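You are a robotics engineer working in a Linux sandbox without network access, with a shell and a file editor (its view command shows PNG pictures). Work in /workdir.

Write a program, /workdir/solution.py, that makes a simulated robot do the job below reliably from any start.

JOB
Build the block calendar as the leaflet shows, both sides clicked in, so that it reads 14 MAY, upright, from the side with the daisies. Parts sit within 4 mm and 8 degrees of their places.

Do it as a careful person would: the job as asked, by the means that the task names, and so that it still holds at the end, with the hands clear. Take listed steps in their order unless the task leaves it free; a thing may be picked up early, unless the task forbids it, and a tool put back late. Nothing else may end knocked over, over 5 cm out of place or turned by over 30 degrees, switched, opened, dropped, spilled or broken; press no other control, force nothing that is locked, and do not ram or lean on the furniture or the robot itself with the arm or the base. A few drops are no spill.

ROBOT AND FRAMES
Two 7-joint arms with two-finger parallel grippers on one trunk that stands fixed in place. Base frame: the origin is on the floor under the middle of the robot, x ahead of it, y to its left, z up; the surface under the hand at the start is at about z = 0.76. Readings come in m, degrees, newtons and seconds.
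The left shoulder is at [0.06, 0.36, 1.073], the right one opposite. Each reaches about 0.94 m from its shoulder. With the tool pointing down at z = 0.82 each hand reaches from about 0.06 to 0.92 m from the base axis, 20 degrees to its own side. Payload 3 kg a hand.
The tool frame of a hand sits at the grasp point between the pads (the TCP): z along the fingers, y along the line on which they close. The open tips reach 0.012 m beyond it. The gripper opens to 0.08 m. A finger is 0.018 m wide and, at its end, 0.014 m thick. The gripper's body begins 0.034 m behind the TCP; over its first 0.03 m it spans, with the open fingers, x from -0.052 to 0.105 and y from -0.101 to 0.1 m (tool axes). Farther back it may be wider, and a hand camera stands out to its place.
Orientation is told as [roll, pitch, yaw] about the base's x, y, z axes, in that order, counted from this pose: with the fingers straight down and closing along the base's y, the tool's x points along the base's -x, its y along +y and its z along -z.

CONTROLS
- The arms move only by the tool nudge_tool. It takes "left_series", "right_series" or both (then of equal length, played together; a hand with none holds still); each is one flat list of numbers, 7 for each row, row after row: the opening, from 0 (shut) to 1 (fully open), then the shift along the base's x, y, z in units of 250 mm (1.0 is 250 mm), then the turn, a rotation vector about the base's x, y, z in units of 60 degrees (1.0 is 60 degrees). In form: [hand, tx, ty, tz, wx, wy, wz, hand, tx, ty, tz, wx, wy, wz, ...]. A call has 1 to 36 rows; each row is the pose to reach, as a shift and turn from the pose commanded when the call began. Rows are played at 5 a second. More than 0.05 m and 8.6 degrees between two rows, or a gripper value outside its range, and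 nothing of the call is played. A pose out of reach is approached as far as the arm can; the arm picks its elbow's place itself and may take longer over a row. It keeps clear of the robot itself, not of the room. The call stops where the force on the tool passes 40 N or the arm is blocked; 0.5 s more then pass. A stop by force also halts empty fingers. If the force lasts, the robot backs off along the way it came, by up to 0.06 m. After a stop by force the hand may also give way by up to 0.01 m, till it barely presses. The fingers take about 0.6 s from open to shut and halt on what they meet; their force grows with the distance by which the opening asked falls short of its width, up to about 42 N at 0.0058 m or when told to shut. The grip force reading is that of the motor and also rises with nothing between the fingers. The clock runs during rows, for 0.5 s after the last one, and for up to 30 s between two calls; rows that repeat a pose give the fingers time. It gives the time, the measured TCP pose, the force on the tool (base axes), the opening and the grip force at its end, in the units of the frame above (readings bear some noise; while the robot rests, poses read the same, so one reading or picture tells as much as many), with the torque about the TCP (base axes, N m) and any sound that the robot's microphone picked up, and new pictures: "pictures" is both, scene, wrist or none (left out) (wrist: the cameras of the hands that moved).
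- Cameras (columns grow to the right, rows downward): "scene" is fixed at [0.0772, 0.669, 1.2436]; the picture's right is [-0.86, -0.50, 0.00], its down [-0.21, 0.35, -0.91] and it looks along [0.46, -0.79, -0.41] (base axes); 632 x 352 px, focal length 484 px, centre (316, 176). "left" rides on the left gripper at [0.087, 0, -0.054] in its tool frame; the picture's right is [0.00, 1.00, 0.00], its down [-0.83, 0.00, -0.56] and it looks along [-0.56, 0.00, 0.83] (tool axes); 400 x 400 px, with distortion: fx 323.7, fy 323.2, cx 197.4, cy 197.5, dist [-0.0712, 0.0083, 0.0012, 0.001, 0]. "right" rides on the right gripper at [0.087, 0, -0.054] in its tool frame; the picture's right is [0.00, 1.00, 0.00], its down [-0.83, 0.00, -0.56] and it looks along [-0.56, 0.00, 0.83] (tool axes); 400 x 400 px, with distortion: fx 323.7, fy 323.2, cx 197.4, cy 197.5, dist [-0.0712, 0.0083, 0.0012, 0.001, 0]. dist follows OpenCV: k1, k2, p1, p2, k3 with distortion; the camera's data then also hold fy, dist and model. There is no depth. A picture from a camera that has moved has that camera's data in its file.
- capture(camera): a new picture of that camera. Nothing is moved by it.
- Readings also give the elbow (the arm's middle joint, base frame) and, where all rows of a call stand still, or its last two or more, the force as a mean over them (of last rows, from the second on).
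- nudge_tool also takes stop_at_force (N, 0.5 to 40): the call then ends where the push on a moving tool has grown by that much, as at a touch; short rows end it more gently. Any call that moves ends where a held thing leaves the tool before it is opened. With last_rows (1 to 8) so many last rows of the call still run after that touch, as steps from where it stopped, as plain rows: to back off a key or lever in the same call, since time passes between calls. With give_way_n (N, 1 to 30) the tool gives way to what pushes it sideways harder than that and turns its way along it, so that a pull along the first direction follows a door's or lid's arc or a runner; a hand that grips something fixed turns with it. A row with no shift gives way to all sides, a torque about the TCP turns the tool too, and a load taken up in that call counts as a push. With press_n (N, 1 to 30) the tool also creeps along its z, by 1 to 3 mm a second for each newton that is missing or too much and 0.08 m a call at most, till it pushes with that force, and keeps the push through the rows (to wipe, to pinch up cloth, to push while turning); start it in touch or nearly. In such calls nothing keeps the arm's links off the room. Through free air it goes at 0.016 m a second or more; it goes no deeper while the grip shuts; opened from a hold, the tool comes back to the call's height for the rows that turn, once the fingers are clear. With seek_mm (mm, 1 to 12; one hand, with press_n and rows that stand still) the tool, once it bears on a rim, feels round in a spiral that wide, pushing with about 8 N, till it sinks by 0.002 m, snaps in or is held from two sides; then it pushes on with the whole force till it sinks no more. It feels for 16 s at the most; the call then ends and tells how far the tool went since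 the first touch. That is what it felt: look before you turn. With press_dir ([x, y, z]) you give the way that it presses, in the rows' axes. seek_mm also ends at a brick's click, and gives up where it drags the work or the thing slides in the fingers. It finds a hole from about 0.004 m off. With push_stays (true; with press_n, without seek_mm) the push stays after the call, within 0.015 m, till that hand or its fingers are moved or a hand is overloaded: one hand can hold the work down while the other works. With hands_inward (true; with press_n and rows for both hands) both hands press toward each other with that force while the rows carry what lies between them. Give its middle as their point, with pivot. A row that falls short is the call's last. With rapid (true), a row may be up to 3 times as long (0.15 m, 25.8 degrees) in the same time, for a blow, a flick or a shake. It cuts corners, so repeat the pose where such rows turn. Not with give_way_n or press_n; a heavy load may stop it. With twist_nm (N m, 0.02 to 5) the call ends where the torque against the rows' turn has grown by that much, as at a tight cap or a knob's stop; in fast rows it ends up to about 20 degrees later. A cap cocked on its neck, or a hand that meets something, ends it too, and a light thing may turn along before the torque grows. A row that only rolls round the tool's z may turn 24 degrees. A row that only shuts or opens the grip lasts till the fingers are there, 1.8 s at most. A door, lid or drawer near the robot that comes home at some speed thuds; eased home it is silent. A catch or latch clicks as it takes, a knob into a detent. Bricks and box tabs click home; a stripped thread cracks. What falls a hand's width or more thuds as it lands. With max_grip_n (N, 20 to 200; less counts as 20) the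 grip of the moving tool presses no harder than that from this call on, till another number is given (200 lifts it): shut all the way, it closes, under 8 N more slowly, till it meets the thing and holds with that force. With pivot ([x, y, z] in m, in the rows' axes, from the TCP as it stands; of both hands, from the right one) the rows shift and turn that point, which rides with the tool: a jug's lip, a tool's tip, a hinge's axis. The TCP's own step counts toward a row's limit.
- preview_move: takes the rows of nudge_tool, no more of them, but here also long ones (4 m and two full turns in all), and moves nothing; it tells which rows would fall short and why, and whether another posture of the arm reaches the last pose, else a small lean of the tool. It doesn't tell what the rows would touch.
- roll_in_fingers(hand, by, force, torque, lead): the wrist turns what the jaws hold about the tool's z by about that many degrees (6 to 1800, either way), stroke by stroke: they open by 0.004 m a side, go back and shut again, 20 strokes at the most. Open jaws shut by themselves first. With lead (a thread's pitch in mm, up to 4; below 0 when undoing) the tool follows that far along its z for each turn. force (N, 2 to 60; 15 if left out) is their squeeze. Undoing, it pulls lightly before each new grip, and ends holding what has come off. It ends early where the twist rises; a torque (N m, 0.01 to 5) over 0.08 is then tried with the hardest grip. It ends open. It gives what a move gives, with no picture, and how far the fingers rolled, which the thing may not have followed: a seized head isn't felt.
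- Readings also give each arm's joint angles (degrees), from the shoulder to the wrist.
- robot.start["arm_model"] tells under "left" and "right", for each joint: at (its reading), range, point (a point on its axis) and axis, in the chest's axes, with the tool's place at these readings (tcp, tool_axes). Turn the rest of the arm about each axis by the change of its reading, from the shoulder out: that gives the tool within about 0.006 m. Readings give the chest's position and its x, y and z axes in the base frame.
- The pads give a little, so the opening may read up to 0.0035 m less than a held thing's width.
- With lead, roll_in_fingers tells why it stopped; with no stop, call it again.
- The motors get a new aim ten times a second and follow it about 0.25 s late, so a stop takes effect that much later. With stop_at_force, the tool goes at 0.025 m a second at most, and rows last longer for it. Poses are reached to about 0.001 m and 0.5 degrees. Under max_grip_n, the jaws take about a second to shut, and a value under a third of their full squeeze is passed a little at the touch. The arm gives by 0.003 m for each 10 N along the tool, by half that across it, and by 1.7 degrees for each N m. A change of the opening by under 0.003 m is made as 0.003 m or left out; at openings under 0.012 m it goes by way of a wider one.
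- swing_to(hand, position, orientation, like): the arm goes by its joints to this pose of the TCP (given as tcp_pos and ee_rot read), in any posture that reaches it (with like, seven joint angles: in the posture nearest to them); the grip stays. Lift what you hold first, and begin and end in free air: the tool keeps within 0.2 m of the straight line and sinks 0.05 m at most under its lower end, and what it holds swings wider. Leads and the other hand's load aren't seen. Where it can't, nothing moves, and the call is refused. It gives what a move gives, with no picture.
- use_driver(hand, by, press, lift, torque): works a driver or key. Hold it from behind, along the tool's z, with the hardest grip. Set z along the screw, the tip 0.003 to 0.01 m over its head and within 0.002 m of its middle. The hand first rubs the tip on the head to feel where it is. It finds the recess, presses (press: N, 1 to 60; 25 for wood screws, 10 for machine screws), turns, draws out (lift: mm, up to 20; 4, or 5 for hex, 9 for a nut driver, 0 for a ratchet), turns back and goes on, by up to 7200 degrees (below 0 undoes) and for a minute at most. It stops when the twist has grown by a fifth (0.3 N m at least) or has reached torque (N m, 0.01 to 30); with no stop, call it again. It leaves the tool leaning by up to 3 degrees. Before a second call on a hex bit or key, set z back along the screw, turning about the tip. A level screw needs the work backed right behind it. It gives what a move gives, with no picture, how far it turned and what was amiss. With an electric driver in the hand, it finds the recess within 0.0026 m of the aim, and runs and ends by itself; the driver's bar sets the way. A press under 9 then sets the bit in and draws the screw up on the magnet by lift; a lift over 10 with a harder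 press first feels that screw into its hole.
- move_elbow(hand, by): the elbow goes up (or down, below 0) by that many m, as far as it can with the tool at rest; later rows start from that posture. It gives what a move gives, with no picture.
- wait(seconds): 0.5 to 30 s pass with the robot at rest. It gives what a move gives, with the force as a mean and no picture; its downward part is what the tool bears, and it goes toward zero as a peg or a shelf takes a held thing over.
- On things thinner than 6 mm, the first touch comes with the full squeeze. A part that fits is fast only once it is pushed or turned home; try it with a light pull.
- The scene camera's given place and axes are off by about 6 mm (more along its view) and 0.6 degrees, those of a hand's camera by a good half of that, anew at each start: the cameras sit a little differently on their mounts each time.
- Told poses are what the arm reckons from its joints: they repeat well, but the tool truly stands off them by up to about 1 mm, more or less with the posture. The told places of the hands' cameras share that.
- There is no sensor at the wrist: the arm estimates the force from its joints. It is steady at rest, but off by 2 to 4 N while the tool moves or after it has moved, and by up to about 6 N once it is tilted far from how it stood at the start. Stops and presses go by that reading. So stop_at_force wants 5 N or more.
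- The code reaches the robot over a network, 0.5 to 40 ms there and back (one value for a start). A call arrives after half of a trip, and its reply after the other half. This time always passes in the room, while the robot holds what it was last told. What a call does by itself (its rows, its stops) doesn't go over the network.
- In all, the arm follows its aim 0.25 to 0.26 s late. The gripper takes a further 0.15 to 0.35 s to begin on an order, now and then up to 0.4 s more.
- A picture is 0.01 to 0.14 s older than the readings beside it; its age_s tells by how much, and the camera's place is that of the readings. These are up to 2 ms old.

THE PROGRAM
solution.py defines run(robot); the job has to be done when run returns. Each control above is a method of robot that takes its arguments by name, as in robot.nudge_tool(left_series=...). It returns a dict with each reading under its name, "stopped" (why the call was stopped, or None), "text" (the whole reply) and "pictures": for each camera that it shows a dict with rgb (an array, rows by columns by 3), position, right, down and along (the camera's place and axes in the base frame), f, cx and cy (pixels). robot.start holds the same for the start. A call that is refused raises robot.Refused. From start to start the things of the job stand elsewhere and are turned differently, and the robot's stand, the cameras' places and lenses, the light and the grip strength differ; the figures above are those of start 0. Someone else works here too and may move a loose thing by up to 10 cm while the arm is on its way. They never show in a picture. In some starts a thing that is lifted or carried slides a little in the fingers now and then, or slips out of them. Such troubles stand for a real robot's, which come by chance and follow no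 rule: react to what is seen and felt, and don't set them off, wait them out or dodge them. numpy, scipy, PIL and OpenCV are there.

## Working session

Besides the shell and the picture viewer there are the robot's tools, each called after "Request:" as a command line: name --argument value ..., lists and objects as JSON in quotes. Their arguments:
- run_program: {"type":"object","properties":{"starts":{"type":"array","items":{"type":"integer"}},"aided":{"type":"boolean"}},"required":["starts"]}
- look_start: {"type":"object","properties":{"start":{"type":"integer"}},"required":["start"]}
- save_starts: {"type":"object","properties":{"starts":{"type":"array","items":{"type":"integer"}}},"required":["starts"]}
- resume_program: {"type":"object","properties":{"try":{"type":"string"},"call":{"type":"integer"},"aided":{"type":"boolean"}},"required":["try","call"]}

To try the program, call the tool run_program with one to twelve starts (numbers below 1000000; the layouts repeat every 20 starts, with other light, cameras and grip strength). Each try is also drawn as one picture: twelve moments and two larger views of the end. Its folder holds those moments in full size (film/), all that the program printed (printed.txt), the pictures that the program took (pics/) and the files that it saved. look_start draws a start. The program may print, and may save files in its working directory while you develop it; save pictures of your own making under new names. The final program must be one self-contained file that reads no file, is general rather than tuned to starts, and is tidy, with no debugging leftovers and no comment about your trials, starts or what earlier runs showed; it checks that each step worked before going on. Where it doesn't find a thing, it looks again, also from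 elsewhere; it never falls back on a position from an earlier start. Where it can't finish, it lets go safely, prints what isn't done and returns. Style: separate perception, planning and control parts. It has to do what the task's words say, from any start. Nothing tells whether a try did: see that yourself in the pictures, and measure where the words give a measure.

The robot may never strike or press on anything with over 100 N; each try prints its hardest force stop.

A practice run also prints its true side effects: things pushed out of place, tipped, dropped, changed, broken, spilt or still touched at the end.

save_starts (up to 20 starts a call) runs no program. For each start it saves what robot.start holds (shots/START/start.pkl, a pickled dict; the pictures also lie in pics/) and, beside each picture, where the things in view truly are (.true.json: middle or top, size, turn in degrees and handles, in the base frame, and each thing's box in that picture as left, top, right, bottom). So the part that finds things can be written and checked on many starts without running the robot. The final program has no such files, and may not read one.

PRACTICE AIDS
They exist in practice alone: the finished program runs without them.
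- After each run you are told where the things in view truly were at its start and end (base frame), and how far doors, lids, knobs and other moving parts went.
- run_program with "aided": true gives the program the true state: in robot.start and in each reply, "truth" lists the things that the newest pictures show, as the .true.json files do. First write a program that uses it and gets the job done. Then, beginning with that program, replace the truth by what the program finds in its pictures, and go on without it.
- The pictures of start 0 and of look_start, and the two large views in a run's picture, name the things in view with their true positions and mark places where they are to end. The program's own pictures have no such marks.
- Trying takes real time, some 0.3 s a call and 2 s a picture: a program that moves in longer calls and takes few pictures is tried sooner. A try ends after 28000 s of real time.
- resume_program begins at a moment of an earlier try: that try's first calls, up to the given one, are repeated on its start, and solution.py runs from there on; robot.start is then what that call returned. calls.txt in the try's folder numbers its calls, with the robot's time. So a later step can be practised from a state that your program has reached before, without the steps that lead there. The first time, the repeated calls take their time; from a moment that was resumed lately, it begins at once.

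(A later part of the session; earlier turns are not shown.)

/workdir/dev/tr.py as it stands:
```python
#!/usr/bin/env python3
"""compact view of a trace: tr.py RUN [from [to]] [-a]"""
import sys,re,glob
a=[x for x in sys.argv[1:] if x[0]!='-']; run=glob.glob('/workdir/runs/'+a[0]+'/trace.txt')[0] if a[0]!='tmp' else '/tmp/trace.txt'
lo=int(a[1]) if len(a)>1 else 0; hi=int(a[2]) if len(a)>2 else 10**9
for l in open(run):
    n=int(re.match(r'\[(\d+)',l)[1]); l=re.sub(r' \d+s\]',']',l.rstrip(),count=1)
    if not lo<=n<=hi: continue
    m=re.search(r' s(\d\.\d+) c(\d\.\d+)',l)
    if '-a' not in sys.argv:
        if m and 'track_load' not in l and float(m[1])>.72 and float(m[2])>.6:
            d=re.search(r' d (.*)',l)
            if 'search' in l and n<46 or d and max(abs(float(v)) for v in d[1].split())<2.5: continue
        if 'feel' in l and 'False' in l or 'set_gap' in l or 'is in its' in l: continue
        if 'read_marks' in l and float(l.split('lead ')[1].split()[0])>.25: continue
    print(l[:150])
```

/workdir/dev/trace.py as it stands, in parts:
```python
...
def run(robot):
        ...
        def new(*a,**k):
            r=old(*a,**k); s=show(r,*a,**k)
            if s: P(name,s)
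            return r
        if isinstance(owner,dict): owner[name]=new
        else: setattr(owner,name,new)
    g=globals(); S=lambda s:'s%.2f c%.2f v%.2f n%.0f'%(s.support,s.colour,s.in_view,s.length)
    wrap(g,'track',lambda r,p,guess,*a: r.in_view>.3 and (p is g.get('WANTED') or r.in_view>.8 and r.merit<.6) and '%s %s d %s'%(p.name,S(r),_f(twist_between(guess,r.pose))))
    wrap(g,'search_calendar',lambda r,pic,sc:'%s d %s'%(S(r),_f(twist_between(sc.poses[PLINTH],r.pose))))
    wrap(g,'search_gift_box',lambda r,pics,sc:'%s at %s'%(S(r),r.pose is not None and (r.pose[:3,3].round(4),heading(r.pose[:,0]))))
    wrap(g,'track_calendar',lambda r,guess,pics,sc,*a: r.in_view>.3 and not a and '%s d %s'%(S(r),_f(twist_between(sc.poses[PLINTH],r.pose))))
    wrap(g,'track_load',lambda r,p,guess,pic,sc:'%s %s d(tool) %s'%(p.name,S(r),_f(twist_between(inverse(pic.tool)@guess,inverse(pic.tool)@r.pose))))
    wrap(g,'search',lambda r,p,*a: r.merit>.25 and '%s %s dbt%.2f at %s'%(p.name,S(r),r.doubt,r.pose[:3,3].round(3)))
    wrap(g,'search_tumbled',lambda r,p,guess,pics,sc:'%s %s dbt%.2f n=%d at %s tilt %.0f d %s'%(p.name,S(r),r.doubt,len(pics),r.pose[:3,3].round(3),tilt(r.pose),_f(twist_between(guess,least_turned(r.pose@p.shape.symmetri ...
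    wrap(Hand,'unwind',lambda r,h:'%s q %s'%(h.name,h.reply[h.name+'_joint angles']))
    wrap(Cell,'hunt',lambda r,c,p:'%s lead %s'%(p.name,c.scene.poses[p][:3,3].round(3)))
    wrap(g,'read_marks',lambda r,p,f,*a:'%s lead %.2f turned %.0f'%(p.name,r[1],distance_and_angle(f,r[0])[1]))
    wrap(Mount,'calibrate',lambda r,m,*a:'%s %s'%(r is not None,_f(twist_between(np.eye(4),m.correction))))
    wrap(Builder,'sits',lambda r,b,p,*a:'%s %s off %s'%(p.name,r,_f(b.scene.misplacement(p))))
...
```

```bash
cd /workdir; cat dev/caps.py; python3 dev/caps.py 039_start55 262 274 6; sed -n 1,294p src/15_parts.py
```

```text
import sys,subprocess
exec(open('/workdir/dev/lib.py').read())
st,calls=load_log(glob.glob('/workdir/runs/'+sys.argv[1])[0])
c=[n for name,n,k,rep in calls if name=='capture' and int(sys.argv[2])<=n<=int(sys.argv[3])][:int(sys.argv[4]) if len(sys.argv)>4 else 6]
subprocess.run(['python3','/workdir/dev/pics.py',sys.argv[1],*map(str,c)]); print(c)
[263, 265, 267, 269, 271, 273]


def slotted_shape(blocks, slots, edges=None):
    """A shape whose first block has two slots, given as spans, side by side along x."""
    x0, x1, y0, y1, z0, z1 = blocks[0]
    left, right = slots
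    solids = [(x0, x1, y0, left[2], z0, z1), (x0, x1, left[3], y1, z0, z1),
              (x0, left[0], y0, y1, z0, z1), (left[1], right[0], y0, y1, z0, z1),
              (right[1], x1, y0, y1, z0, z1)] + blocks[1:]
    return Shape(blocks, edges, solids)


def roof_shape():
    slab = (-58, 58, -25, 25, -5, 5)
    slots = [(x - 4.6, x + 4.6, -12.6, 12.6, -5, 5) for x in (-SIDE_X, SIDE_X)]
    edges = [edge for block in [slab] + slots for edge in block_edges(block)]
    return slotted_shape([slab], slots, edges)


def plinth_shape():
    """The plinth with the rail at its back. Its lowest edges lie in shade."""
    rail = (-37.5, 37.5, 27.5, 33.8, 0, 12)
    slots = [(x - 4.4, x + 4.4, -4.35, 20.35, -10.5, 0) for x in (-SIDE_X, SIDE_X)]
    edges = block_edges((-58, 58, -38, 38, -15, 0)) + block_edges(rail)[4:]
    edges += [edge for slot in slots for edge in block_edges(slot)[4:8]]
    return slotted_shape([(-58, 58, -38, 38, -16, 0), rail], slots, edges)


def side_shape():
    """A side with its short tab below and its long, bevelled tab above."""
    half = [(12, -37.5), (12, -27.5), (21, -27.5), (21, 27.5), (12, 27.5), (12, 39.3), (10.8, 40.5)]
    outline = half + [(-y, z) for y, z in reversed(half)]
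    return Shape([(-4.1, 4.1, -21, 21, -27.5, 27.5), (-4.1, 4.1, -12, 12, -37.5, 40.5)],
                 prism_edges(outline, 0, -4.1, 4.1))


class Part:
    """A thing with a shape and a colour.

    place: where it belongs, in millimetres from the middle of the plinth's top
    marks: what is printed on its faces as (glyph, outward normal, the glyph's up)
    Seen from the daisies, a part in its place has x to the right, y to the back and z up.
    """

    def __init__(self, name, shape, colour, place=(0, 0, 0), marks=()):
        self.name, self.shape, self.colour, self.marks = name, shape, colour, marks
        self.place = pose(np.array(place) * MM)

    def variants(self, frame):
        """All poses that serve as well as this one."""
        return [frame] if self.marks else [frame @ same for same in self.shape.symmetries]

    def nearest_variant(self, frame, other):
        return least_turned(self.variants(frame), other)


def cube_marks(front, right, back, left, top):
    return [(front, -EY, EZ), (right, EX, EZ), (back, EY, EZ), (left, -EX, EZ), (top, EZ, EY)]


SIDE_X = 42.9
SIDE, SLAB, BASE = side_shape(), roof_shape(), plinth_shape()
BAR = Shape([(-38, 38, -6.25, 6.25, -6.25, 6.25)], rounding=0.4)
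CUBE = Shape([(-19, 19, -19, 19, -19, 19)], rounding=0.9)

PLINTH = Part("plinth", BASE, "wood")
LEFT_SIDE = Part("left side", SIDE, "cream", (-SIDE_X, 8, 27.5))
RIGHT_SIDE = Part("right side", SIDE, "cream", (SIDE_X, 8, 27.5))
GREEN_BAR = Part("green bar", BAR, "green", (0, 20.9, 6.25))
ORANGE_BAR = Part("orange bar", BAR, "orange", (0, 8.3, 6.25))
YELLOW_BAR = Part("yellow bar", BAR, "yellow", (0, -4.3, 6.25),
                  [("MAY", -EY, EZ), ("JUNE", EZ, EY), ("JULY", EY, EZ)])
PINK_CUBE = Part("pink cube", CUBE, "pink", (-19.4, 8, 31.5), cube_marks(*"16720"))
BLUE_CUBE = Part("blue cube", CUBE, "blue", (19.4, 8, 31.5), cube_marks(*"40123"))
ROOF = Part("roof", SLAB, "wood", (0, 8, 60))
# A bar fits between the sides with under a millimetre to spare. So it is laid askew, with one
# end just behind their front edges and up against one side; a push swings the other end in.
ENTRANCE, HALF_WAY_ACROSS = -13 * MM, 38.8 * MM
BAR_DOORSTEPS = [pose(np.array([0, -24, 6.25]) * MM, turn(EZ, angle)) for angle in (-15, 15)]
PUSH_LANE = Boxes.between([(-18, 18, -110, -38, -2, 60)])
LEVELS = np.array([0, 12.5, 55]) * MM
STEPS = [RIGHT_SIDE, LEFT_SIDE, GREEN_BAR, ORANGE_BAR, YELLOW_BAR, PINK_CUBE, BLUE_CUBE, ROOF]

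# The work board has its origin in the middle of its top, x to the right and y to the back.
# The rack that holds the sides is a part of it, and the leaflet leans behind its back edge.
TABLE_HEIGHT = 0.76
BOARD_SIZE = np.array([620, 260, 6]) * MM
BOARD = Shape([(-310, 310, -130, 130, -6, 0)])
RACK = slotted_shape([(-38, 38, -25, 25, -14, 0)],
                     [(x - 4.4, x + 4.4, -12.35, 12.35, -10.5, 0) for x in (-23, 23)])
RACK_ON_BOARD = pose(np.array([-200, 70, 14]) * MM)
RACK_SEATS = [pose(np.array([x, 0, 27.5]) * MM) for x in (23, -23)]
LEAFLET = Boxes.between([(-211, 211, 0, 60, 0, 298)]).moved(
    pose(np.array([0, 134, -6]) * MM, turn(EX, -26.8)))
GIFT_BOX = Part("gift box", Shape([(-65.5, 65.5, -65.5, 65.5, -97, -26),
                                   (-69.5, 69.5, -69.5, 69.5, -26, 0)]), "purple")
BOW = Boxes.between([(-50, 50, -50, 50, 0, 28)])

# The hand in the tool's frame: palm, the block opposite the camera, camera, strut and wrist.
TOOL_DOWN = np.diag([-1.0, 1.0, -1.0])
FINGER_REACH = 12 * MM
FINGER_THICKNESS = 14 * MM
WIDEST_GAP = 80 * MM
HAND_BODY = Boxes.between([
    (-20, 20, -101, 101, -44, -34), (-22.5, 22.5, -102, 102, -55, -44),
    (-24.5, 24.5, -103, 103, -65, -55), (-27, 27, -103, 103, -76, -65),
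    (-32, 32, -104, 104, -110, -76), (-52, -29, -16, 16, -80, -44.5),
    (78, 106, -15, 15, -64, -46), (76, 113, -15, 15, -85, -57), (30, 78, -6, 6, -102, -74),
    (-48, 48, -88, 88, -140, -106), (-55, 55, -55, 55, -290, -140)])


def finger_boxes(gap):
    """Both fingers at an opening; the tips' corners are rounded."""
    inner = gap / 2 / MM
    finger = [(6, 0, 14, 8, 12), (9, 0, 14, -7, 10), (10.5, 4, 20, -18, -7),
              (11, 10, 26, -34, -18)]
    return Boxes.between([(-half, half, side * (inner + y0), side * (inner + y1), z0, z1)
                          for side in (-1, 1) for half, y0, y1, z0, z1 in finger])


def hand_boxes(gap):
    return Boxes.union([HAND_BODY, finger_boxes(gap)])


def over(shape, frame, points):
    """Tells for each point whether it is over the shape's first block."""
    return (np.abs(apply(inverse(frame), points)[..., :2]) < shape.half[:2]).all(-1)


class Scene:
    """What is known about the things on the table.

    read: the parts of which it is known which face is which
    leads: where a lost part seemed to be from afar, until a closer look bears that out
    """

    def __init__(self, board):
        self.board = board
        self.gift_box = None
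        self.poses = {}
        self.built = []
        self.read = set()
        self.last_seen = {}
        self.leads = {}
        self.false_leads = collections.defaultdict(list)

    @property
    def floor(self):
        return self.board[2, 3]

    @property
    def rack(self):
        return self.board @ RACK_ON_BOARD

    def on_board(self, points):
        return over(BOARD, self.board, points)

    def over_plinth(self, points):
        return over(BASE, self.poses[PLINTH], points)

    def floors(self, part):
        """The levels on which the part can lie: each one's height and a test for points over it."""
        def beside_board(points):
            x, y = apply(inverse(self.board), points)[..., :2].T
            return (np.abs(x) < 0.41) & (y > -0.13) & (y < 0.17) & ~self.on_board(points)

        def over_rack(points):
            return over(RACK, self.rack, points)

        def over_bare_board(points):
            return self.on_board(points) & ~over_rack(points) & ~self.over_plinth(points)

        if part is PLINTH:
            return [(self.floor, self.on_board)]
        levels = self.poses[PLINTH][2, 3] + LEVELS[:2 + bool(self.built)]
        return ([(self.floor - BOARD_SIZE[2], beside_board), (self.floor, over_bare_board),
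                 (self.rack[2, 3], over_rack)] + [(level, self.over_plinth) for level in levels]
                + [self.top_of(other) for other in STEPS
                   if other is not part and other in self.poses and other not in self.built])

    def top_of(self, part):
        """The height of the part's top and a test for points over it."""
        frame = self.poses[part]
        height = apply(frame, part.shape.corners)[:, 2].max()
        blocks = part.shape.blocks.moved(frame)
        return height, lambda points: blocks.distances(
            np.atleast_2d(points) * (1, 1, 0) + height * EZ).min(1) < 3 * MM

    def sockets(self, part):
        """The poses in which a side sits in a free slot, or the roof on the sides' tabs."""
        if part.shape is not SIDE:
            return [self.place(ROOF)] if part is ROOF and LEFT_SIDE in self.built else []
        slots = [*self.rack @ np.array(RACK_SEATS), self.place(LEFT_SIDE), self.place(RIGHT_SIDE)]
        twin = self.poses.get(LEFT_SIDE if part is RIGHT_SIDE else RIGHT_SIDE)
        return [slot for slot in slots if twin is None or distance_and_angle(slot, twin)[0] > 0.02]

    def settled(self, part, frame):
        """The nearest pose in which the part rests level on what may be under it."""
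        rotation, floors = levelled(frame[:3, :3]), self.floors(part)
        heights = [height for height, covers in floors if covers(frame[:3, 3])] or floors[0][:1]
        centres = [height + part.shape.depth(rotation) for height in heights]
        if part.shape is SIDE and rotation[2, 2] > 0.5:
            centres = [slot[2, 3] for slot in self.sockets(part)
                       if np.linalg.norm((slot - frame)[:2, 3]) < 8 * MM] or centres
        return pose((*frame[:2, 3], min(centres, key=lambda z: abs(z - frame[2, 3]))), rotation)

    def is_settled(self, part, frame):
        distance, angle = distance_and_angle(frame, self.settled(part, frame))
        return distance < 1.5 * MM and angle < 2

    def between_sides(self, part, frame):
        """The pose, moved across by the little that keeps the part out of the two sides."""
        if part.shape in (BAR, CUBE) and LEFT_SIDE in self.built:
            x, y, z = apply(inverse(self.poses[PLINTH]) @ frame, part.shape.corners).T
            excess = max(x.max() - HALF_WAY_ACROSS, 0) + min(x.min() + HALF_WAY_ACROSS, 0)
            if abs(excess) < 4 * MM and ENTRANCE < y.mean() < 30 * MM and z.max() < LEVELS[2]:
                return shifted(frame, -excess * self.poses[PLINTH][:3, 0])
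        return frame

    def misplacement(self, part):
        """How far the part is off its place: a twist in the calendar's axes."""
        local = inverse(self.poses[PLINTH]) @ self.poses[part]
        return twist_between(part.nearest_variant(part.place, local), local)

    def place(self, part):
        return self.poses[PLINTH] @ part.place

    def set_downs(self, part):
        """The poses in which the part may be let go; a bar is pushed in from there."""
        return [variant for spot in (BAR_DOORSTEPS if part.shape is BAR else [part.place])
                for variant in part.variants(self.poses[PLINTH] @ spot)]

    def note(self, part, frame):
        """Notes the part's pose. Which face is which stays known unless it has moved far."""
        if part in self.poses:
            frame = least_turned(frame @ part.shape.symmetries, self.poses[part])
            distance, angle = distance_and_angle(self.poses[part], frame)
            if distance > 15 * MM or angle > 20:
                self.read.discard(part)
        self.poses[part] = frame

    def drop(self, part, frame):
        """Notes that the part has fallen from there; it is first looked for right below."""
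        self.poses[part] = self.settled(part, frame)
        self.read.discard(part)

    def forget(self, part):
        """Notes that the part isn't where it was thought to be."""
        if part in self.leads:
            self.false_leads[part].append(self.leads.pop(part))
        elif part in self.poses:
            self.last_seen[part] = self.poses[part]
        self.poses.pop(part, None)
        self.read.discard(part)

    def untried(self, part, points):
        """Tells for each point whether it is away from the leads that came to nothing."""
        tried = np.reshape(self.false_leads[part], (-1, 1, 3))
        return (np.linalg.norm((points - tried)[..., :2], axis=2) > 0.025).all(0)

    def move_board(self, frame):
        """Notes the board's pose; the sides in its rack go along."""
        for part in (LEFT_SIDE, RIGHT_SIDE):
            self.poses[part] = frame @ inverse(self.board) @ self.poses[part]
        self.board = frame

    def move_plinth(self, frame):
        """Notes the plinth's pose; what is built on it goes along."""
        for part in self.built:
            self.poses[part] = frame @ inverse(self.poses[PLINTH]) @ self.poses[part]
        self.poses[PLINTH] = frame

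    def things(self, without=(), field="blocks"):
        """The rack and the loose things."""
        return Boxes.union([getattr(RACK, field).moved(self.rack)]
                           + [getattr(part.shape, field).moved(frame)
                              for part, frame in self.poses.items() if part not in without])

    def surroundings(self):
        """The table, the board, the leaflet and room for whatever stands behind the board."""
        zones = [(-900, 900, -145, 900, -60, -6), (-900, -211, 160, 900, -6, 130),
                 (211, 900, 155 if self.gift_box is None else 280, 900, -6, 130)]
        fixed = Boxes.union([BOARD.blocks, LEAFLET, Boxes.between(zones)]).moved(self.board)
        if self.gift_box is None:
            return fixed
        return Boxes.union([fixed, Boxes.union([GIFT_BOX.shape.blocks, BOW]).moved(self.gift_box)])

    def obstacles(self, without=()):
        return Boxes.union([self.surroundings(), self.things(without)])

    def calendar_before(self, part):
        """The room that the calendar will take up when the part's turn comes."""
        return Boxes.union(other.shape.blocks.moved(self.place(other))
                           for other in STEPS[:STEPS.index(part)])
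```

View /workdir/dev/m.png

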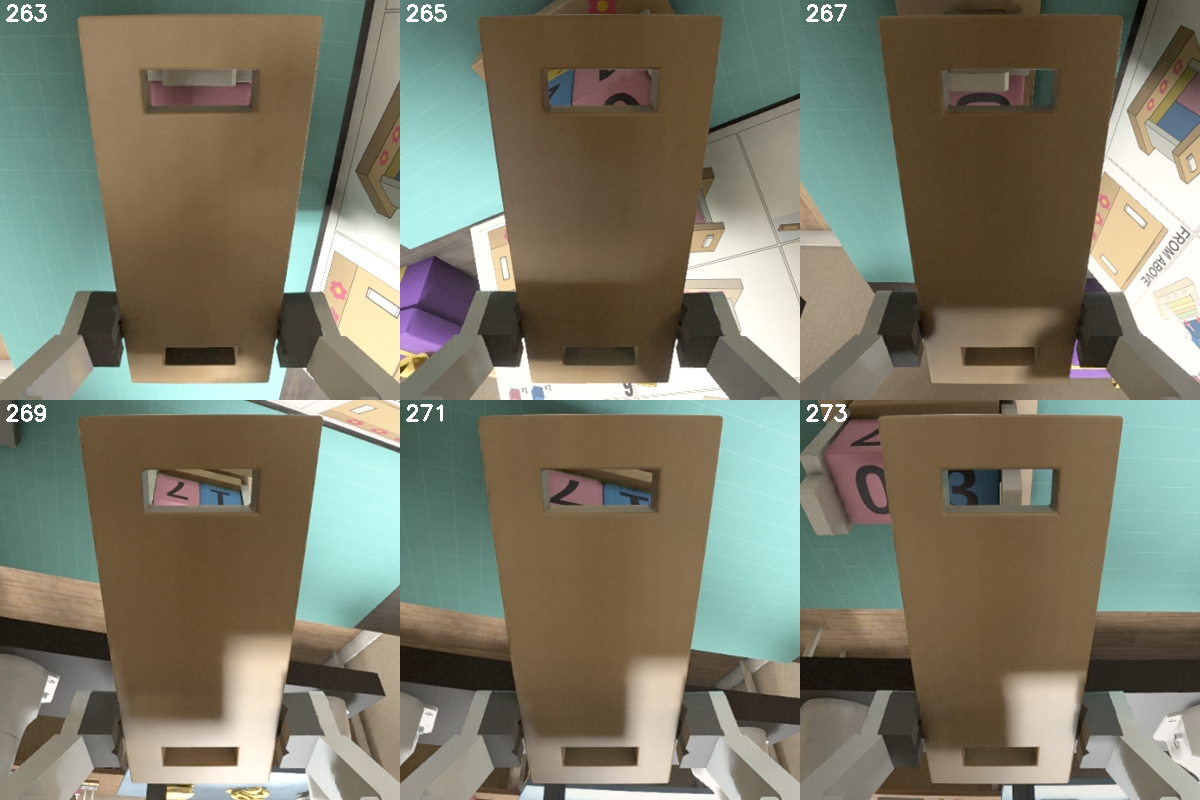

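```bash
cd /workdir; python3 dev/tr.py 039_start55 301 400 -a | cut -c1-170 | grep -v "track_cal\|search_cal" | head -50; sed -n 1,400p runs/039_start55/calls.txt | awk 'NR>300' | cut -c1-220 | grep -i "stop\|force" | head -20
```

```text
[302] >> Trying again: the calendar isn't seen well enough.
[303] _call left short | -0.0 -0.9 9.6 0.3 0.5 0.5 q [-103.7, -47.2, 128.7, 105.0, 46.4, 52.2, -116.5]
[303] >> Trying again: the left hand didn't get where it was going.
[304] _call left stopped in row 4 (left hand): the force on the tool passed its limit at 43 N (the readings are from after the  | 1.4 -1.3 9.3 0.8 0.7
[304] >> Trying again: the left hand didn't get where it was going.
[305] _call left short | 1.4 -1.3 9.3 0.5 0.6 0.1 q [-103.9, -47.5, 128.7, 104.5, 46.3, 52.6, -116.7]
[305] >> Trying again: the left hand didn't get where it was going.
[306] _call left stopped in row 4 (left hand): the force on the tool passed its limit at 42 N (the readings are from after the  | 2.7 -1.3 9.5 0.4 0.3
[306] >> Trying again: the left hand didn't get where it was going.
[307] _call left short | 2.5 -1.3 9.3 0.4 0.2 0.0 q [-103.8, -47.6, 128.6, 104.6, 46.6, 52.2, -117.0]
[307] >> Trying again: the left hand didn't get where it was going.
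[308] _call left stopped in row 4 (left hand): the force on the tool passed its limit at 41 N (the readings are from after the  | 2.7 -1.3 9.5 0.5 0.1
[308] >> Trying again: the left hand didn't get where it was going.
[309] _call left short | 2.4 -1.2 9.4 0.4 0.0 -0.1 q [-103.6, -47.6, 128.5, 104.7, 46.7, 52.0, -117.2]
[309] >> Trying again: the left hand didn't get where it was going.
[310] _call left stopped in row 4 (left hand): the force on the tool passed its limit at 42 N (the readings are from after the  | 2.5 -1.1 9.5 0.5 0.2
[310] >> Trying again: the left hand didn't get where it was going.
[311] _call left short | 2.4 -1.1 9.3 0.4 0.3 -0.2 q [-103.7, -47.8, 128.4, 104.5, 46.8, 52.4, -117.3]
[311] >> Trying again: the left hand didn't get where it was going.
[312] _call left stopped in row 4 (left hand): the force on the tool passed its limit at 43 N (the readings are from after the  | 3.2 -1.3 9.3 0.6 0.5
[312] >> Trying again: the left hand didn't get where it was going.
[313] _call left short | 2.8 -1.1 9.3 0.3 0.2 -0.2 q [-103.7, -47.8, 128.4, 104.5, 47.0, 52.4, -117.4]
[313] >> Trying again: the left hand didn't get where it was going.
[313] >> Not finished, as the left hand didn't get where it was going. Not in place: roof.
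[314] _call left stopped in row 4 (left hand): the force on the tool passed its limit at 43 N (the readings are from after the  | 2.2 -1.0 9.4 0.5 0.2
[314] >> Clearing the hands again: the left hand didn't get where it was going.
[315] _call left short | 2.1 -0.9 9.2 0.4 0.4 -0.2 q [-103.6, -47.9, 128.2, 104.5, 47.0, 52.6, -117.4]
[315] >> Clearing the hands again: the left hand didn't get where it was going.
[316] _call left stopped in row 4 (left hand): the force on the tool passed its limit at 44 N (the readings are from after the  | 1.6 -0.7 9.4 0.5 0.3
[316] >> Clearing the hands again: the left hand didn't get where it was going.
```

```bash
cd /workdir; cat src/10_geom.py | sed -n 75,223p; cat src/30_plan_arm.py | sed -n 1,124p
```

```text
    rims = [(end[i - 1], end[i]) for end in ends for i in range(len(outline))]
    return rims + list(zip(*ends))


def block_edges(block):
    x0, x1, y0, y1, z0, z1 = block
    return prism_edges([(x0, y0), (x1, y0), (x1, y1), (x0, y1)], 2, z0, z1)


def right_angle_turns():
    """The 24 rotations that bring a cube onto itself."""
    return np.round(Rotation.create_group("O").as_matrix())


class Boxes:
    """A set of oriented boxes."""

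    FAR = 0.03
    BATCH = 128

    def __init__(self, centres, axes, halves):
        self.centres, self.axes, self.halves = centres, axes, halves

    @classmethod
    def between(cls, spans):
        """Boxes along the axes from their spans (x0, x1, y0, y1, z0, z1) in millimetres."""
        spans = np.array(spans, float).reshape(-1, 3, 2) * MM
        axes = np.tile(np.eye(3), (len(spans), 1, 1))
        return cls(spans.mean(2), axes, np.abs(spans[..., 1] - spans[..., 0]) / 2)

    @classmethod
    def union(cls, sets):
        sets = [cls.between([])] + list(sets)
        return cls(*(np.concatenate([getattr(boxes, field) for boxes in sets])
                     for field in ("centres", "axes", "halves")))

    def moved(self, frame):
        return Boxes(apply(frame, self.centres), frame[:3, :3] @ self.axes, self.halves)

    def grown(self, margin):
        return Boxes(self.centres, self.axes, self.halves + margin)

    def _local(self, points):
        """Each point in the axes of each box."""
        along = points @ self.axes.transpose(1, 0, 2).reshape(3, -1)
        return (along.reshape(len(points), *self.centres.shape)
                - np.einsum("ki,kij->kj", self.centres, self.axes))

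    def distances(self, points):
        """The distance of each point from each box."""
        return np.linalg.norm(np.maximum(np.abs(self._local(points)) - self.halves, 0), axis=2)

    def hide(self, points, eye):
        """Tells for each point whether a box lies between it and the eye."""
        if not len(points) or not len(self.centres):
            return np.zeros(len(points), bool)
        start = self._local(points)
        way = self._local(eye[None]) - start
        way[np.abs(way) < 1e-9] = 1e-9
        halves = self.halves - 0.05 * MM
        first, second = (-halves - start) / way, (halves - start) / way
        enter, leave = np.minimum(first, second).max(2), np.maximum(first, second).min(2)
        return ((enter < leave) & (leave > 0) & (enter < 1)).any(1)

    def clearance(self, frames, others):
        """The gap to the other boxes (FAR at most, below 0 in overlap) at each of the frames."""
        frames = np.asarray(frames).reshape(-1, 4, 4)
        if len(frames) > self.BATCH:
            return np.concatenate([self.clearance(frames[at:at + self.BATCH], others)
                                   for at in range(0, len(frames), self.BATCH)])
        gaps = np.full(len(frames), self.FAR)
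        if not len(frames) or not len(self.centres) or not len(others.centres):
            return gaps
        centres = self.centres @ frames[:, :3, :3].transpose(0, 2, 1) + frames[:, None, :3, 3]
        apart = others.distances(centres.reshape(-1, 3)).reshape(*centres.shape[:2], -1)
        radii = np.linalg.norm(self.halves, axis=1)[:, None]
        at, own, other = np.nonzero(apart - radii < self.FAR / 2)
        back = (frames[at, :3, :3] @ self.axes[own]).transpose(0, 2, 1)
        relative = back @ others.axes[other]
        offset = back @ (others.centres[other] - centres[at, own])[..., None]
        theirs = relative.transpose(0, 2, 1)
        crossed = np.cross(np.eye(3)[None, :, None], theirs[:, None]).reshape(-1, 9, 3)
        lines = np.concatenate([np.broadcast_to(np.eye(3), theirs.shape), theirs, crossed], 1)
        lengths = np.linalg.norm(lines, axis=2)
        split = (np.abs(lines @ offset) - np.abs(lines) @ self.halves[own][..., None]
                 - np.abs(lines @ relative) @ others.halves[other][..., None])[..., 0]
        split = np.where(lengths > 0.02, split / np.maximum(lengths, 0.02), -1.0)
        np.minimum.at(gaps, at, split.max(1))
        return gaps


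class Shape:
    """A rigid shape, given in millimetres.

    blocks: boxes that make up its outside; the first one is where it is gripped
    edges: what a camera can see of it (the blocks' edges if left out)
    solids: boxes that make it up with its slots left open
    rounding: the radius of a plain block's edges
    """

    def __init__(self, blocks, edges=None, solids=None, rounding=0.0):
        if edges is None:
            edges = [edge for block in blocks for edge in block_edges(block)]
        self.blocks = Boxes.between(blocks)
        self.solids = Boxes.between(solids or blocks)
        self.edges, self.rounding = np.array(edges, float) * MM, rounding * MM
        self.half = self.blocks.halves[0]
        self.corners = self._lattice((-1, 1), self.blocks.halves)
        self.skin = self._lattice((-1, -0.5, 0, 0.5, 1), np.minimum(self.blocks.halves - 2 * MM,
                                                                    0.89 * self.blocks.halves))
        self.radius = np.linalg.norm(self.corners, axis=1).max()
        self.symmetries = [pose(rotation=rotation) for rotation in right_angle_turns()
                           if self._maps_onto_itself(rotation)]

    def _lattice(self, steps, halves):
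        signs = np.array([sign for sign in itertools.product(steps, repeat=3)
                          if np.abs(sign).max() == 1])
        return (self.blocks.centres[:, None] + signs * halves[:, None]).reshape(-1, 3)

    def _maps_onto_itself(self, rotation):
        gaps = np.linalg.norm((self.corners @ rotation.T)[:, None] - self.corners, axis=2)
        return gaps.min(1).max() < 0.1 * MM

    def edge_insets(self, eye):
        """For each edge, from where it would be if it were sharp to where the eye sees it."""
        middles, ways = self.edges.mean(1), self.edges[:, 1] - self.edges[:, 0]
        outward = np.sign(middles) * (ways == 0)
        rim = np.cross(ways, eye - middles)
        rim *= (np.sign((rim * outward).sum(1)) / np.linalg.norm(rim, axis=1))[:, None]
        outline = (rim * outward >= 0).all(1)[:, None]
        return self.rounding * (np.where(outline, rim, outward / np.sqrt(2)) - outward)

    def depth(self, rotation):
        """How far the shape reaches below its origin when it is turned so."""
        return -(self.corners @ rotation[2]).min()

    @property
    def stance(self):
        """A rotation in which the shape lies flat."""
        return turn(EY, 90) if self.half[0] < self.half[2] else np.eye(3)

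    @property
    def period(self):
        """After how many degrees about the vertical the lying shape looks the same."""
        ups = [self.stance @ same[:3, :3] @ self.stance[2] for same in self.symmetries]
        return 360 // sum(up[2] > 0.5 for up in ups)

    def resting(self, rotation, x, y, floor):
        return pose((x, y, floor + self.depth(rotation)), rotation)


# ======================================================================================
# Planning
# ======================================================================================

def wrapped(angle):
    """An angle in radians, brought within half a turn of zero."""
    return (angle + np.pi) % (2 * np.pi) - np.pi


def tool_yaw(frames):
    """How far each tool pose is turned about the vertical, in radians."""
    turned = frames[..., :3, :3] @ TOOL_DOWN
    return np.arctan2(turned[..., 1, 0] - turned[..., 0, 1], turned[..., 0, 0] + turned[..., 1, 1])


def lean_of(frames):
    """By how many degrees each tool pose is off pointing straight down."""
    return np.degrees(np.arccos(np.clip(-frames[..., 2, 2], -1, 1)))


def tool_pose(position, yaw, lean=0.0, sway=0.0):
    """A tool that points down at a yaw, then leans about its y and sways about its x."""
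    return pose(position, turn(EZ, yaw) @ TOOL_DOWN @ turn(EY, lean) @ turn(EX, sway))


class Kinematics:
    """An arm's chain of joints. It tells what is in reach with the elbow about upright."""

    USED = np.radians([(-120, 120), (-70, 90), (-60, 60), (34, 167), (-100, 100), (-24, 165),
                       (-199, 109)])

    def __init__(self, model, chest):
        self.points = apply(chest, model["point"])
        self.axes = np.array([chest[:3, :3] @ unit(np.array(axis)) for axis in model["axis"]])
        self.rest = np.radians(model["at"])
        axes = Rotation.from_matrix(np.array(model["tool_axes"]).T).as_matrix()
        self.tool = chest @ pose(model["tcp"], axes)
        self.shoulder = self.points[0]

    def _bearing(self, frames):
        way = frames[..., :3, 3] - self.shoulder
        return np.arctan2(way[..., 1], way[..., 0])

    def wrist_yaw(self, frames):
        """The tool's yaw, counted the way round that the last joint can turn."""
        middle = (tool_yaw(self.tool) + self._bearing(frames) - self._bearing(self.tool)
                  + np.sign(self.axes[6, 2]) * (self.USED[6].mean() - self.rest[6]))
        return middle + wrapped(tool_yaw(frames) - middle)

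    def _forward(self, angles):
        """The tool's rotations, positions and Jacobians."""
        rotation = np.broadcast_to(np.eye(3), (len(angles), 3, 3))
        origin = np.zeros((len(angles), 3))
        axes, points = [], []
        for axis, point, angle in zip(self.axes, self.points, (angles - self.rest).T):
            axes.append(rotation @ axis)
            points.append(rotation @ point + origin)
            skew = np.cross(np.eye(3), axis)
            rotation = rotation @ (np.eye(3) + np.multiply.outer(np.sin(angle), skew)
                                   + np.multiply.outer(1 - np.cos(angle), skew @ skew))
            origin = points[-1] - rotation @ point
        position = rotation @ self.tool[:3, 3] + origin
        axes, points = np.stack(axes, 1), np.stack(points, 1)
        jacobian = np.concatenate([np.cross(axes, position[:, None] - points), axes], 2)
        return rotation @ self.tool[:3, :3], position, jacobian.transpose(0, 2, 1)

    def solve(self, frames):
        """The joint angles for each pose, and whether they reach it."""
        swing = self._bearing(frames) - self._bearing(self.tool)
        angles = np.tile(np.radians([0.0, 30, 0, 90, 0, 60, 0]), (len(frames), 1))
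        angles[:, 0] = self.rest[0] + self.rest[2] + np.sign(self.axes[0, 2]) * swing
        angles[:, 6] = self.rest[6] + np.sign(self.axes[6, 2]) * (
            self.wrist_yaw(frames) - tool_yaw(self.tool) - swing)
        for _ in range(9):
            rotation, position, jacobian = self._forward(angles)
            spin = np.cross(rotation, frames[:, :3, :3], axis=1).sum(2) / 2
            error = np.hstack([frames[:, :3, 3] - position, spin])
            slopes = jacobian.transpose(0, 2, 1)
            step = (slopes @ np.linalg.solve(jacobian @ slopes + 1e-5 * np.eye(6),
                                             error[..., None]))[..., 0]
            angles += step / np.maximum(np.abs(step).max(1, keepdims=True) / 0.5, 1)
        return angles, np.abs(error).max(1) < 2 * MM

    def room(self, frames):
        """By how many degrees the joints stay within their use; below 0 out of reach."""
        frames = np.asarray(frames).reshape(-1, 4, 4)
        if not len(frames):
            return np.zeros(0)
        angles, reached = self.solve(frames)
        room = np.minimum(angles - self.USED[:, 0], self.USED[:, 1] - angles)
        return np.where(reached, np.degrees(room.min(1)), -90.0)

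    def between(self, start, end, shares):
        """Poses on the straight way between two poses, turning as the wrist can."""
        ends = np.array([start, end])
        yaws = self.wrist_yaw(ends)
        spins = Rotation.from_rotvec(np.outer(yaws, EZ))
        tilts = (spins.inv() * Rotation.from_matrix(ends[:, :3, :3] @ TOOL_DOWN)).as_rotvec()
        mix = np.column_stack([1 - shares, shares])
        rotations = Rotation.from_rotvec(np.outer(mix @ yaws, EZ)) * Rotation.from_rotvec(
            mix @ tilts)
        frames = np.tile(np.eye(4), (len(shares), 1, 1))
        frames[:, :3, :3] = rotations.as_matrix() @ TOOL_DOWN
        frames[:, :3, 3] = mix @ ends[:, :3, 3]
        return frames

    def steps(self, start, end, stride, angle):
        """How many steps of at most that stride and angle the way takes."""
        ends = np.array([start, end])
        yaw = np.degrees(np.abs(np.diff(self.wrist_yaw(ends))[0]))
        own = [turn(EZ, -np.degrees(tool_yaw(frame))) @ frame[:3, :3] for frame in ends]
        lean = distance_and_angle(pose(rotation=own[0]), pose(rotation=own[1]))[1]
        length = np.linalg.norm(end[:3, 3] - start[:3, 3])
        return max(1, int(np.ceil(max(length / stride, (yaw + lean) / angle))))

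    def along(self, waypoints, stride=0.012, angle=6.0):
        """Closely spaced poses along the waypoints, without the first one."""
        legs = []
        for start, end in zip(waypoints, waypoints[1:]):
            count = self.steps(start, end, stride, angle)
            legs.append(self.between(start, end, np.arange(1, count + 1) / count))
        return np.concatenate(legs)
```

```bash
cd /workdir; cat dev/trace.py; for r in runs/038_* runs/039_*; do echo "$r $(grep -c search_calendar $r/trace.txt) | $(grep -A12 'TRANSFER roof.*True' $r/trace.txt | grep -E 'TRANSFER|calendar' | sed -E 's/.*TRANSFER roof (left|right) w([0-9]+) (\[[^]]*\]).*yaw.*tilt ([0-9]+) ->.*/T w\2 \3 tilt\4/; s/^\[[0-9]+\] //; s/ d .*//; s/track_calendar/tc/; s/search_calendar/SC/' | tr '\n' ';' | cut -c1-200)"; done
```

```text
_run=run
def _f(tw): return ' '.join('%.1f'%v for v in np.r_[tw[:3]*1000,np.degrees(tw[3:])])
def run(robot):
    replay=type(robot).__name__=='Replay'
    if not replay: robot=LogRobot(robot)
    out=open('trace.txt' if not replay else '/tmp/trace.txt','w')
    import builtins
    def P(*a): builtins.print('[%d %.0fs]'%(robot.n,robot.t),*a,file=out,flush=True)
    globals()['TRACE']=P
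    import builtins
    def pr(*a):
        P('>>',*a)
        if 'is in its place' not in a[0] and 'Trying' not in a[0]: builtins.print('[%d]'%robot.n,*a)
    globals()['print']=pr
    def wrap(owner,name,show):
        old=getattr(owner,name) if not isinstance(owner,dict) else owner[name]
        def new(*a,**k):
            r=old(*a,**k); s=show(r,*a,**k)
            if s: P(name,s)
            return r
        if isinstance(owner,dict): owner[name]=new
        else: setattr(owner,name,new)
    g=globals(); S=lambda s:'s%.2f c%.2f v%.2f n%.0f'%(s.support,s.colour,s.in_view,s.length)
    wrap(g,'track',lambda r,p,guess,*a: r.in_view>.3 and (p is g.get('WANTED') or r.in_view>.8 and r.merit<.6) and '%s %s d %s'%(p.name,S(r),_f(twist_between(guess,r.pose))))
    wrap(g,'search_calendar',lambda r,pic,sc:'%s d %s'%(S(r),_f(twist_between(sc.poses[PLINTH],r.pose))))
    wrap(g,'search_gift_box',lambda r,pics,sc:'%s at %s'%(S(r),r.pose is not None and (r.pose[:3,3].round(4),heading(r.pose[:,0]))))
    wrap(g,'track_calendar',lambda r,guess,pics,sc,*a: r.in_view>.3 and not a and '%s d %s'%(S(r),_f(twist_between(sc.poses[PLINTH],r.pose))))
    wrap(g,'track_load',lambda r,p,guess,pic,sc:'%s %s d(tool) %s'%(p.name,S(r),_f(twist_between(inverse(pic.tool)@guess,inverse(pic.tool)@r.pose))))
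    wrap(g,'search',lambda r,p,*a: r.merit>.25 and '%s %s dbt%.2f at %s'%(p.name,S(r),r.doubt,r.pose[:3,3].round(3)))
    wrap(g,'search_tumbled',lambda r,p,guess,pics,sc:'%s %s dbt%.2f n=%d at %s tilt %.0f d %s'%(p.name,S(r),r.doubt,len(pics),r.pose[:3,3].round(3),tilt(r.pose),_f(twist_between(guess,least_turned(r.pose@p.shape.symmetries,guess)))))
    wrap(Hand,'unwind',lambda r,h:'%s q %s'%(h.name,h.reply[h.name+'_joint angles']))
    wrap(Cell,'hunt',lambda r,c,p:'%s lead %s'%(p.name,c.scene.poses[p][:3,3].round(3)))
    wrap(g,'read_marks',lambda r,p,f,*a:'%s lead %.2f turned %.0f'%(p.name,r[1],distance_and_angle(f,r[0])[1]))
    wrap(Mount,'calibrate',lambda r,m,*a:'%s %s'%(r is not None,_f(twist_between(np.eye(4),m.correction))))
    wrap(Builder,'sits',lambda r,b,p,*a:'%s %s off %s'%(p.name,r,_f(b.scene.misplacement(p))))
    wrap(Hand,'feel',lambda r,h,*a,**k:'%s %s z %.4f err %s F %s %s'%(h.name,r,h.tool[2,3],_f(twist_between(a[-1],h.tool)),h.reply[h.name+'_force'],h.reply.get('heard','')))
    wrap(Hand,'seek',lambda r,h,*a,**k:'%s %s z %.4f F %s %s %s'%(a,k,h.tool[2,3],h.reply[h.name+'_force'],h.reply.get('heard',''),(h.reply['stopped'] or '')[:90]))
    wrap(Hand,'_call',lambda r,h,fr,**k:(not r) and 'press_n' not in k and 'was asked' not in str(h.reply['stopped']) and '%s %s | %s q %s'%(h.name,(h.reply['stopped'] or 'short')[:110],_f(twist_between(fr[-1],h.tool)),h.reply[h.name+'_joint angles']))
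    wrap(Hand,'set_gap',lambda r,h,gap: gap==0 and '%s %.1f %.0fN q %s'%(h.name,h.gap*1000,h.reply[h.name+'_grasp_force'],np.round(h.reply[h.name+'_joint angles'])))
    oldo=Cell.observe
    snaps=open('scenes.pkl' if not replay else '/tmp/scenes.pkl','wb')
    def observe(c,pics,wanted=None):
        sc=c.scene; _pickle.dump((robot.n,sc.board,{p.name:f for p,f in sc.poses.items()},[p.name for p in sc.built],[p.name for p in sc.read],[h.mount.correction for h in c.hands],sc.gift_box,[h.load and (h.load.part.name,h.load.pose,h.load.width) for h in c.hands]),snaps); snaps.flush()
        g['WANTED']=wanted; return oldo(c,pics,wanted)
    Cell.observe=observe
    wrap(Builder,'looks_right',lambda r,b,p,pics: '%s %s %s'%(p.name,r,[round(mark_evidence(p.shape,b.scene.poses[p],m,q,view_blockers(b.scene,[p])),2) for m in p.marks[:1] for q in pics]))
    oldp=Builder.push
    def push(b,part,plan):
        P('PUSH',part.name,plan.hand.name,'gap %.0f'%(plan.gap*1000),plan.start[:3,3].round(3),'tilt %.0f'%np.degrees(np.arccos(-plan.start[2,2])),((plan.end-plan.start)[:3,3]*1000).round(0)); return oldp(b,part,plan)
    Builder.push=push
    old=Builder.transfer
    def transfer(b,part,options):
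        if options:
            t=options[0]; d=lambda T:'%s yaw %.0f tilt %.0f'%(T[:3,3].round(3),np.degrees(tool_yaw(T)),np.degrees(np.arccos(-T[2,2])))
            P('TRANSFER',part.name,t.hand.name,'w%.0f'%(t.width*1000),(t.grasp[:3,3]*1000).round(0),d(b.scene.poses[part]@t.grasp),'->',d(t.target@t.grasp),t.final)
        return old(b,part,options)
    Builder.transfer=transfer
    oldi=Builder.__init__
    def init(b,r): oldi(b,r); g['BUILDER']=b
    Builder.__init__=init
    _run(robot)
runs/038_start40 0 | T w50 [ 0.  0. 10.] tilt0;[293 617s] tc s0.92 c0.77 v0.80 n48;[300 627s] tc s0.99 c0.69 v0.83 n50;[302 632s] tc s0.95 c0.63 v1.25 n75;
runs/038_start41 0 | T w50 [38.  0. 11.] tilt15;[257 532s] tc s0.96 c0.67 v0.46 n27;[265 548s] tc s0.90 c0.66 v1.20 n72;[272 558s] tc s0.93 c0.61 v0.91 n54;[274 562s] tc s0.97 c0.64 v1.27 n76;
runs/038_start42 0 | T w50 [ 0.  0. 10.] tilt0;[266 541s] tc s1.00 c0.76 v0.82 n49;[273 551s] tc s0.98 c0.68 v0.80 n48;[275 555s] tc s0.98 c0.69 v1.18 n71;
runs/038_start43 0 | T w50 [-18.   0.  11.] tilt15;[329 668s] tc s0.96 c0.71 v0.36 n22;[337 683s] tc s0.93 c0.75 v1.21 n73;[344 694s] tc s0.92 c0.75 v0.82 n49;
runs/038_start44 0 | T w50 [-18.   0.  11.] tilt15;[364 783s] tc s0.93 c0.74 v0.35 n21;[374 798s] tc s0.97 c0.80 v0.72 n43;[376 800s] tc s0.93 c0.85 v0.68 n41;T w50 [-6.  0. 11.] tilt15;[379 807s] tc s1.00 c0.90 v0.31 n19
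runs/038_start48 0 | T w50 [ 0.  0. 10.] tilt0;[299 614s] tc s0.95 c0.71 v0.73 n44;[307 627s] tc s0.96 c0.71 v0.84 n50;[309 631s] tc s0.96 c0.73 v1.25 n75;
runs/038_start50 0 | T w50 [ 0.  0. 10.] tilt0;[269 538s] tc s0.77 c0.81 v0.62 n37;[270 538s] tc s0.74 c0.79 v0.62 n37;T w50 [ 0.  0. 10.] tilt0;[282 567s] tc s0.92 c0.75 v0.71 n43;[289 578s] tc s0.91 c0.69 v0.81 n49;[291
runs/038_start52 0 | 
runs/038_start53 0 | T w50 [-28.   0.  11.] tilt15;[229 468s] tc s0.91 c0.71 v0.36 n21;[237 483s] tc s0.88 c0.65 v1.41 n85;[245 498s] tc s0.93 c0.76 v0.99 n59;
runs/038_start58 0 | T w50 [ 0.  0. 10.] tilt0;[279 588s] tc s0.98 c0.81 v0.42 n25;[287 603s] tc s0.93 c0.77 v0.75 n45;[294 614s] tc s0.91 c0.73 v0.84 n51;[296 618s] tc s0.96 c0.69 v1.28 n77;
runs/039_start45 0 | T w50 [ 0.  0. 10.] tilt0;[281 552s] tc s0.94 c0.77 v0.84 n50;[288 563s] tc s0.93 c0.73 v0.85 n51;[290 567s] tc s0.93 c0.49 v1.30 n78;
runs/039_start46 0 | T w50 [-28.   0.  11.] tilt15;[252 493s] tc s0.94 c0.78 v0.34 n20;[260 508s] tc s0.94 c0.77 v1.15 n69;[268 524s] tc s0.95 c0.71 v0.97 n58;
runs/039_start47 0 | T w50 [ 0.  0. 10.] tilt0;[252 514s] tc s0.96 c0.73 v0.55 n33;[260 529s] tc s0.96 c0.73 v0.80 n48;[267 539s] tc s0.94 c0.67 v0.78 n47;[269 543s] tc s0.95 c0.67 v1.17 n70;
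runs/039_start49 0 | T w50 [ 0.  0. 10.] tilt0;[270 555s] tc s0.93 c0.76 v0.64 n39;[278 571s] tc s0.96 c0.72 v0.86 n52;[285 581s] tc s0.98 c0.74 v0.84 n50;[287 585s] tc s0.98 c0.66 v1.27 n76;
runs/039_start51 0 | T w50 [-18.   0.  11.] tilt15;[258 524s] tc s0.89 c0.73 v0.37 n22;[266 540s] tc s0.90 c0.72 v1.26 n75;[273 550s] tc s0.89 c0.71 v0.98 n59;
runs/039_start52 0 | 
runs/039_start54 0 | T w50 [ 0.  0. 10.] tilt0;[244 488s] tc s0.90 c0.76 v0.71 n43;[253 517s] tc s0.96 c0.71 v0.80 n48;
runs/039_start55 10 | T w50 [-27.   0.  10.] tilt8;[255 504s] tc s1.00 c0.84 v0.37 n22;[265 523s] SC s0.00 c0.66 v0.00 n0;[267 527s] tc s0.76 c0.54 v0.31 n19;[267 527s] SC s0.82 c0.75 v0.16 n10;[269 531s] SC s0.92 c0.80 v0
runs/039_start56 0 | T w50 [-1.  0. 10.] tilt8;[237 471s] tc s0.94 c0.80 v0.37 n22;[245 486s] tc s0.84 c0.67 v1.30 n78;[253 500s] tc s0.93 c0.84 v0.84 n50;
runs/039_start57 0 | T w50 [-18.   0.  11.] tilt15;[320 634s] tc s0.96 c0.68 v0.35 n21;[328 649s] tc s0.88 c0.76 v1.27 n76;[335 659s] tc s0.91 c0.71 v0.98 n59;[337 663s] tc s0.96 c0.70 v1.27 n76;
runs/039_start59 0 | T w50 [-18.   0.  11.] tilt15;[260 526s] tc s1.00 c0.88 v0.30 n18;[270 546s] tc s0.91 c0.86 v0.68 n41;[279 560s] tc s0.96 c0.37 v0.56 n33;
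runs/039_start72 0 | T w50 [ 0.  0. 10.] tilt0;[309 620s] tc s0.87 c0.77 v0.84 n51;[316 631s] tc s0.92 c0.71 v0.80 n48;[318 635s] tc s0.99 c0.58 v1.22 n73;
```

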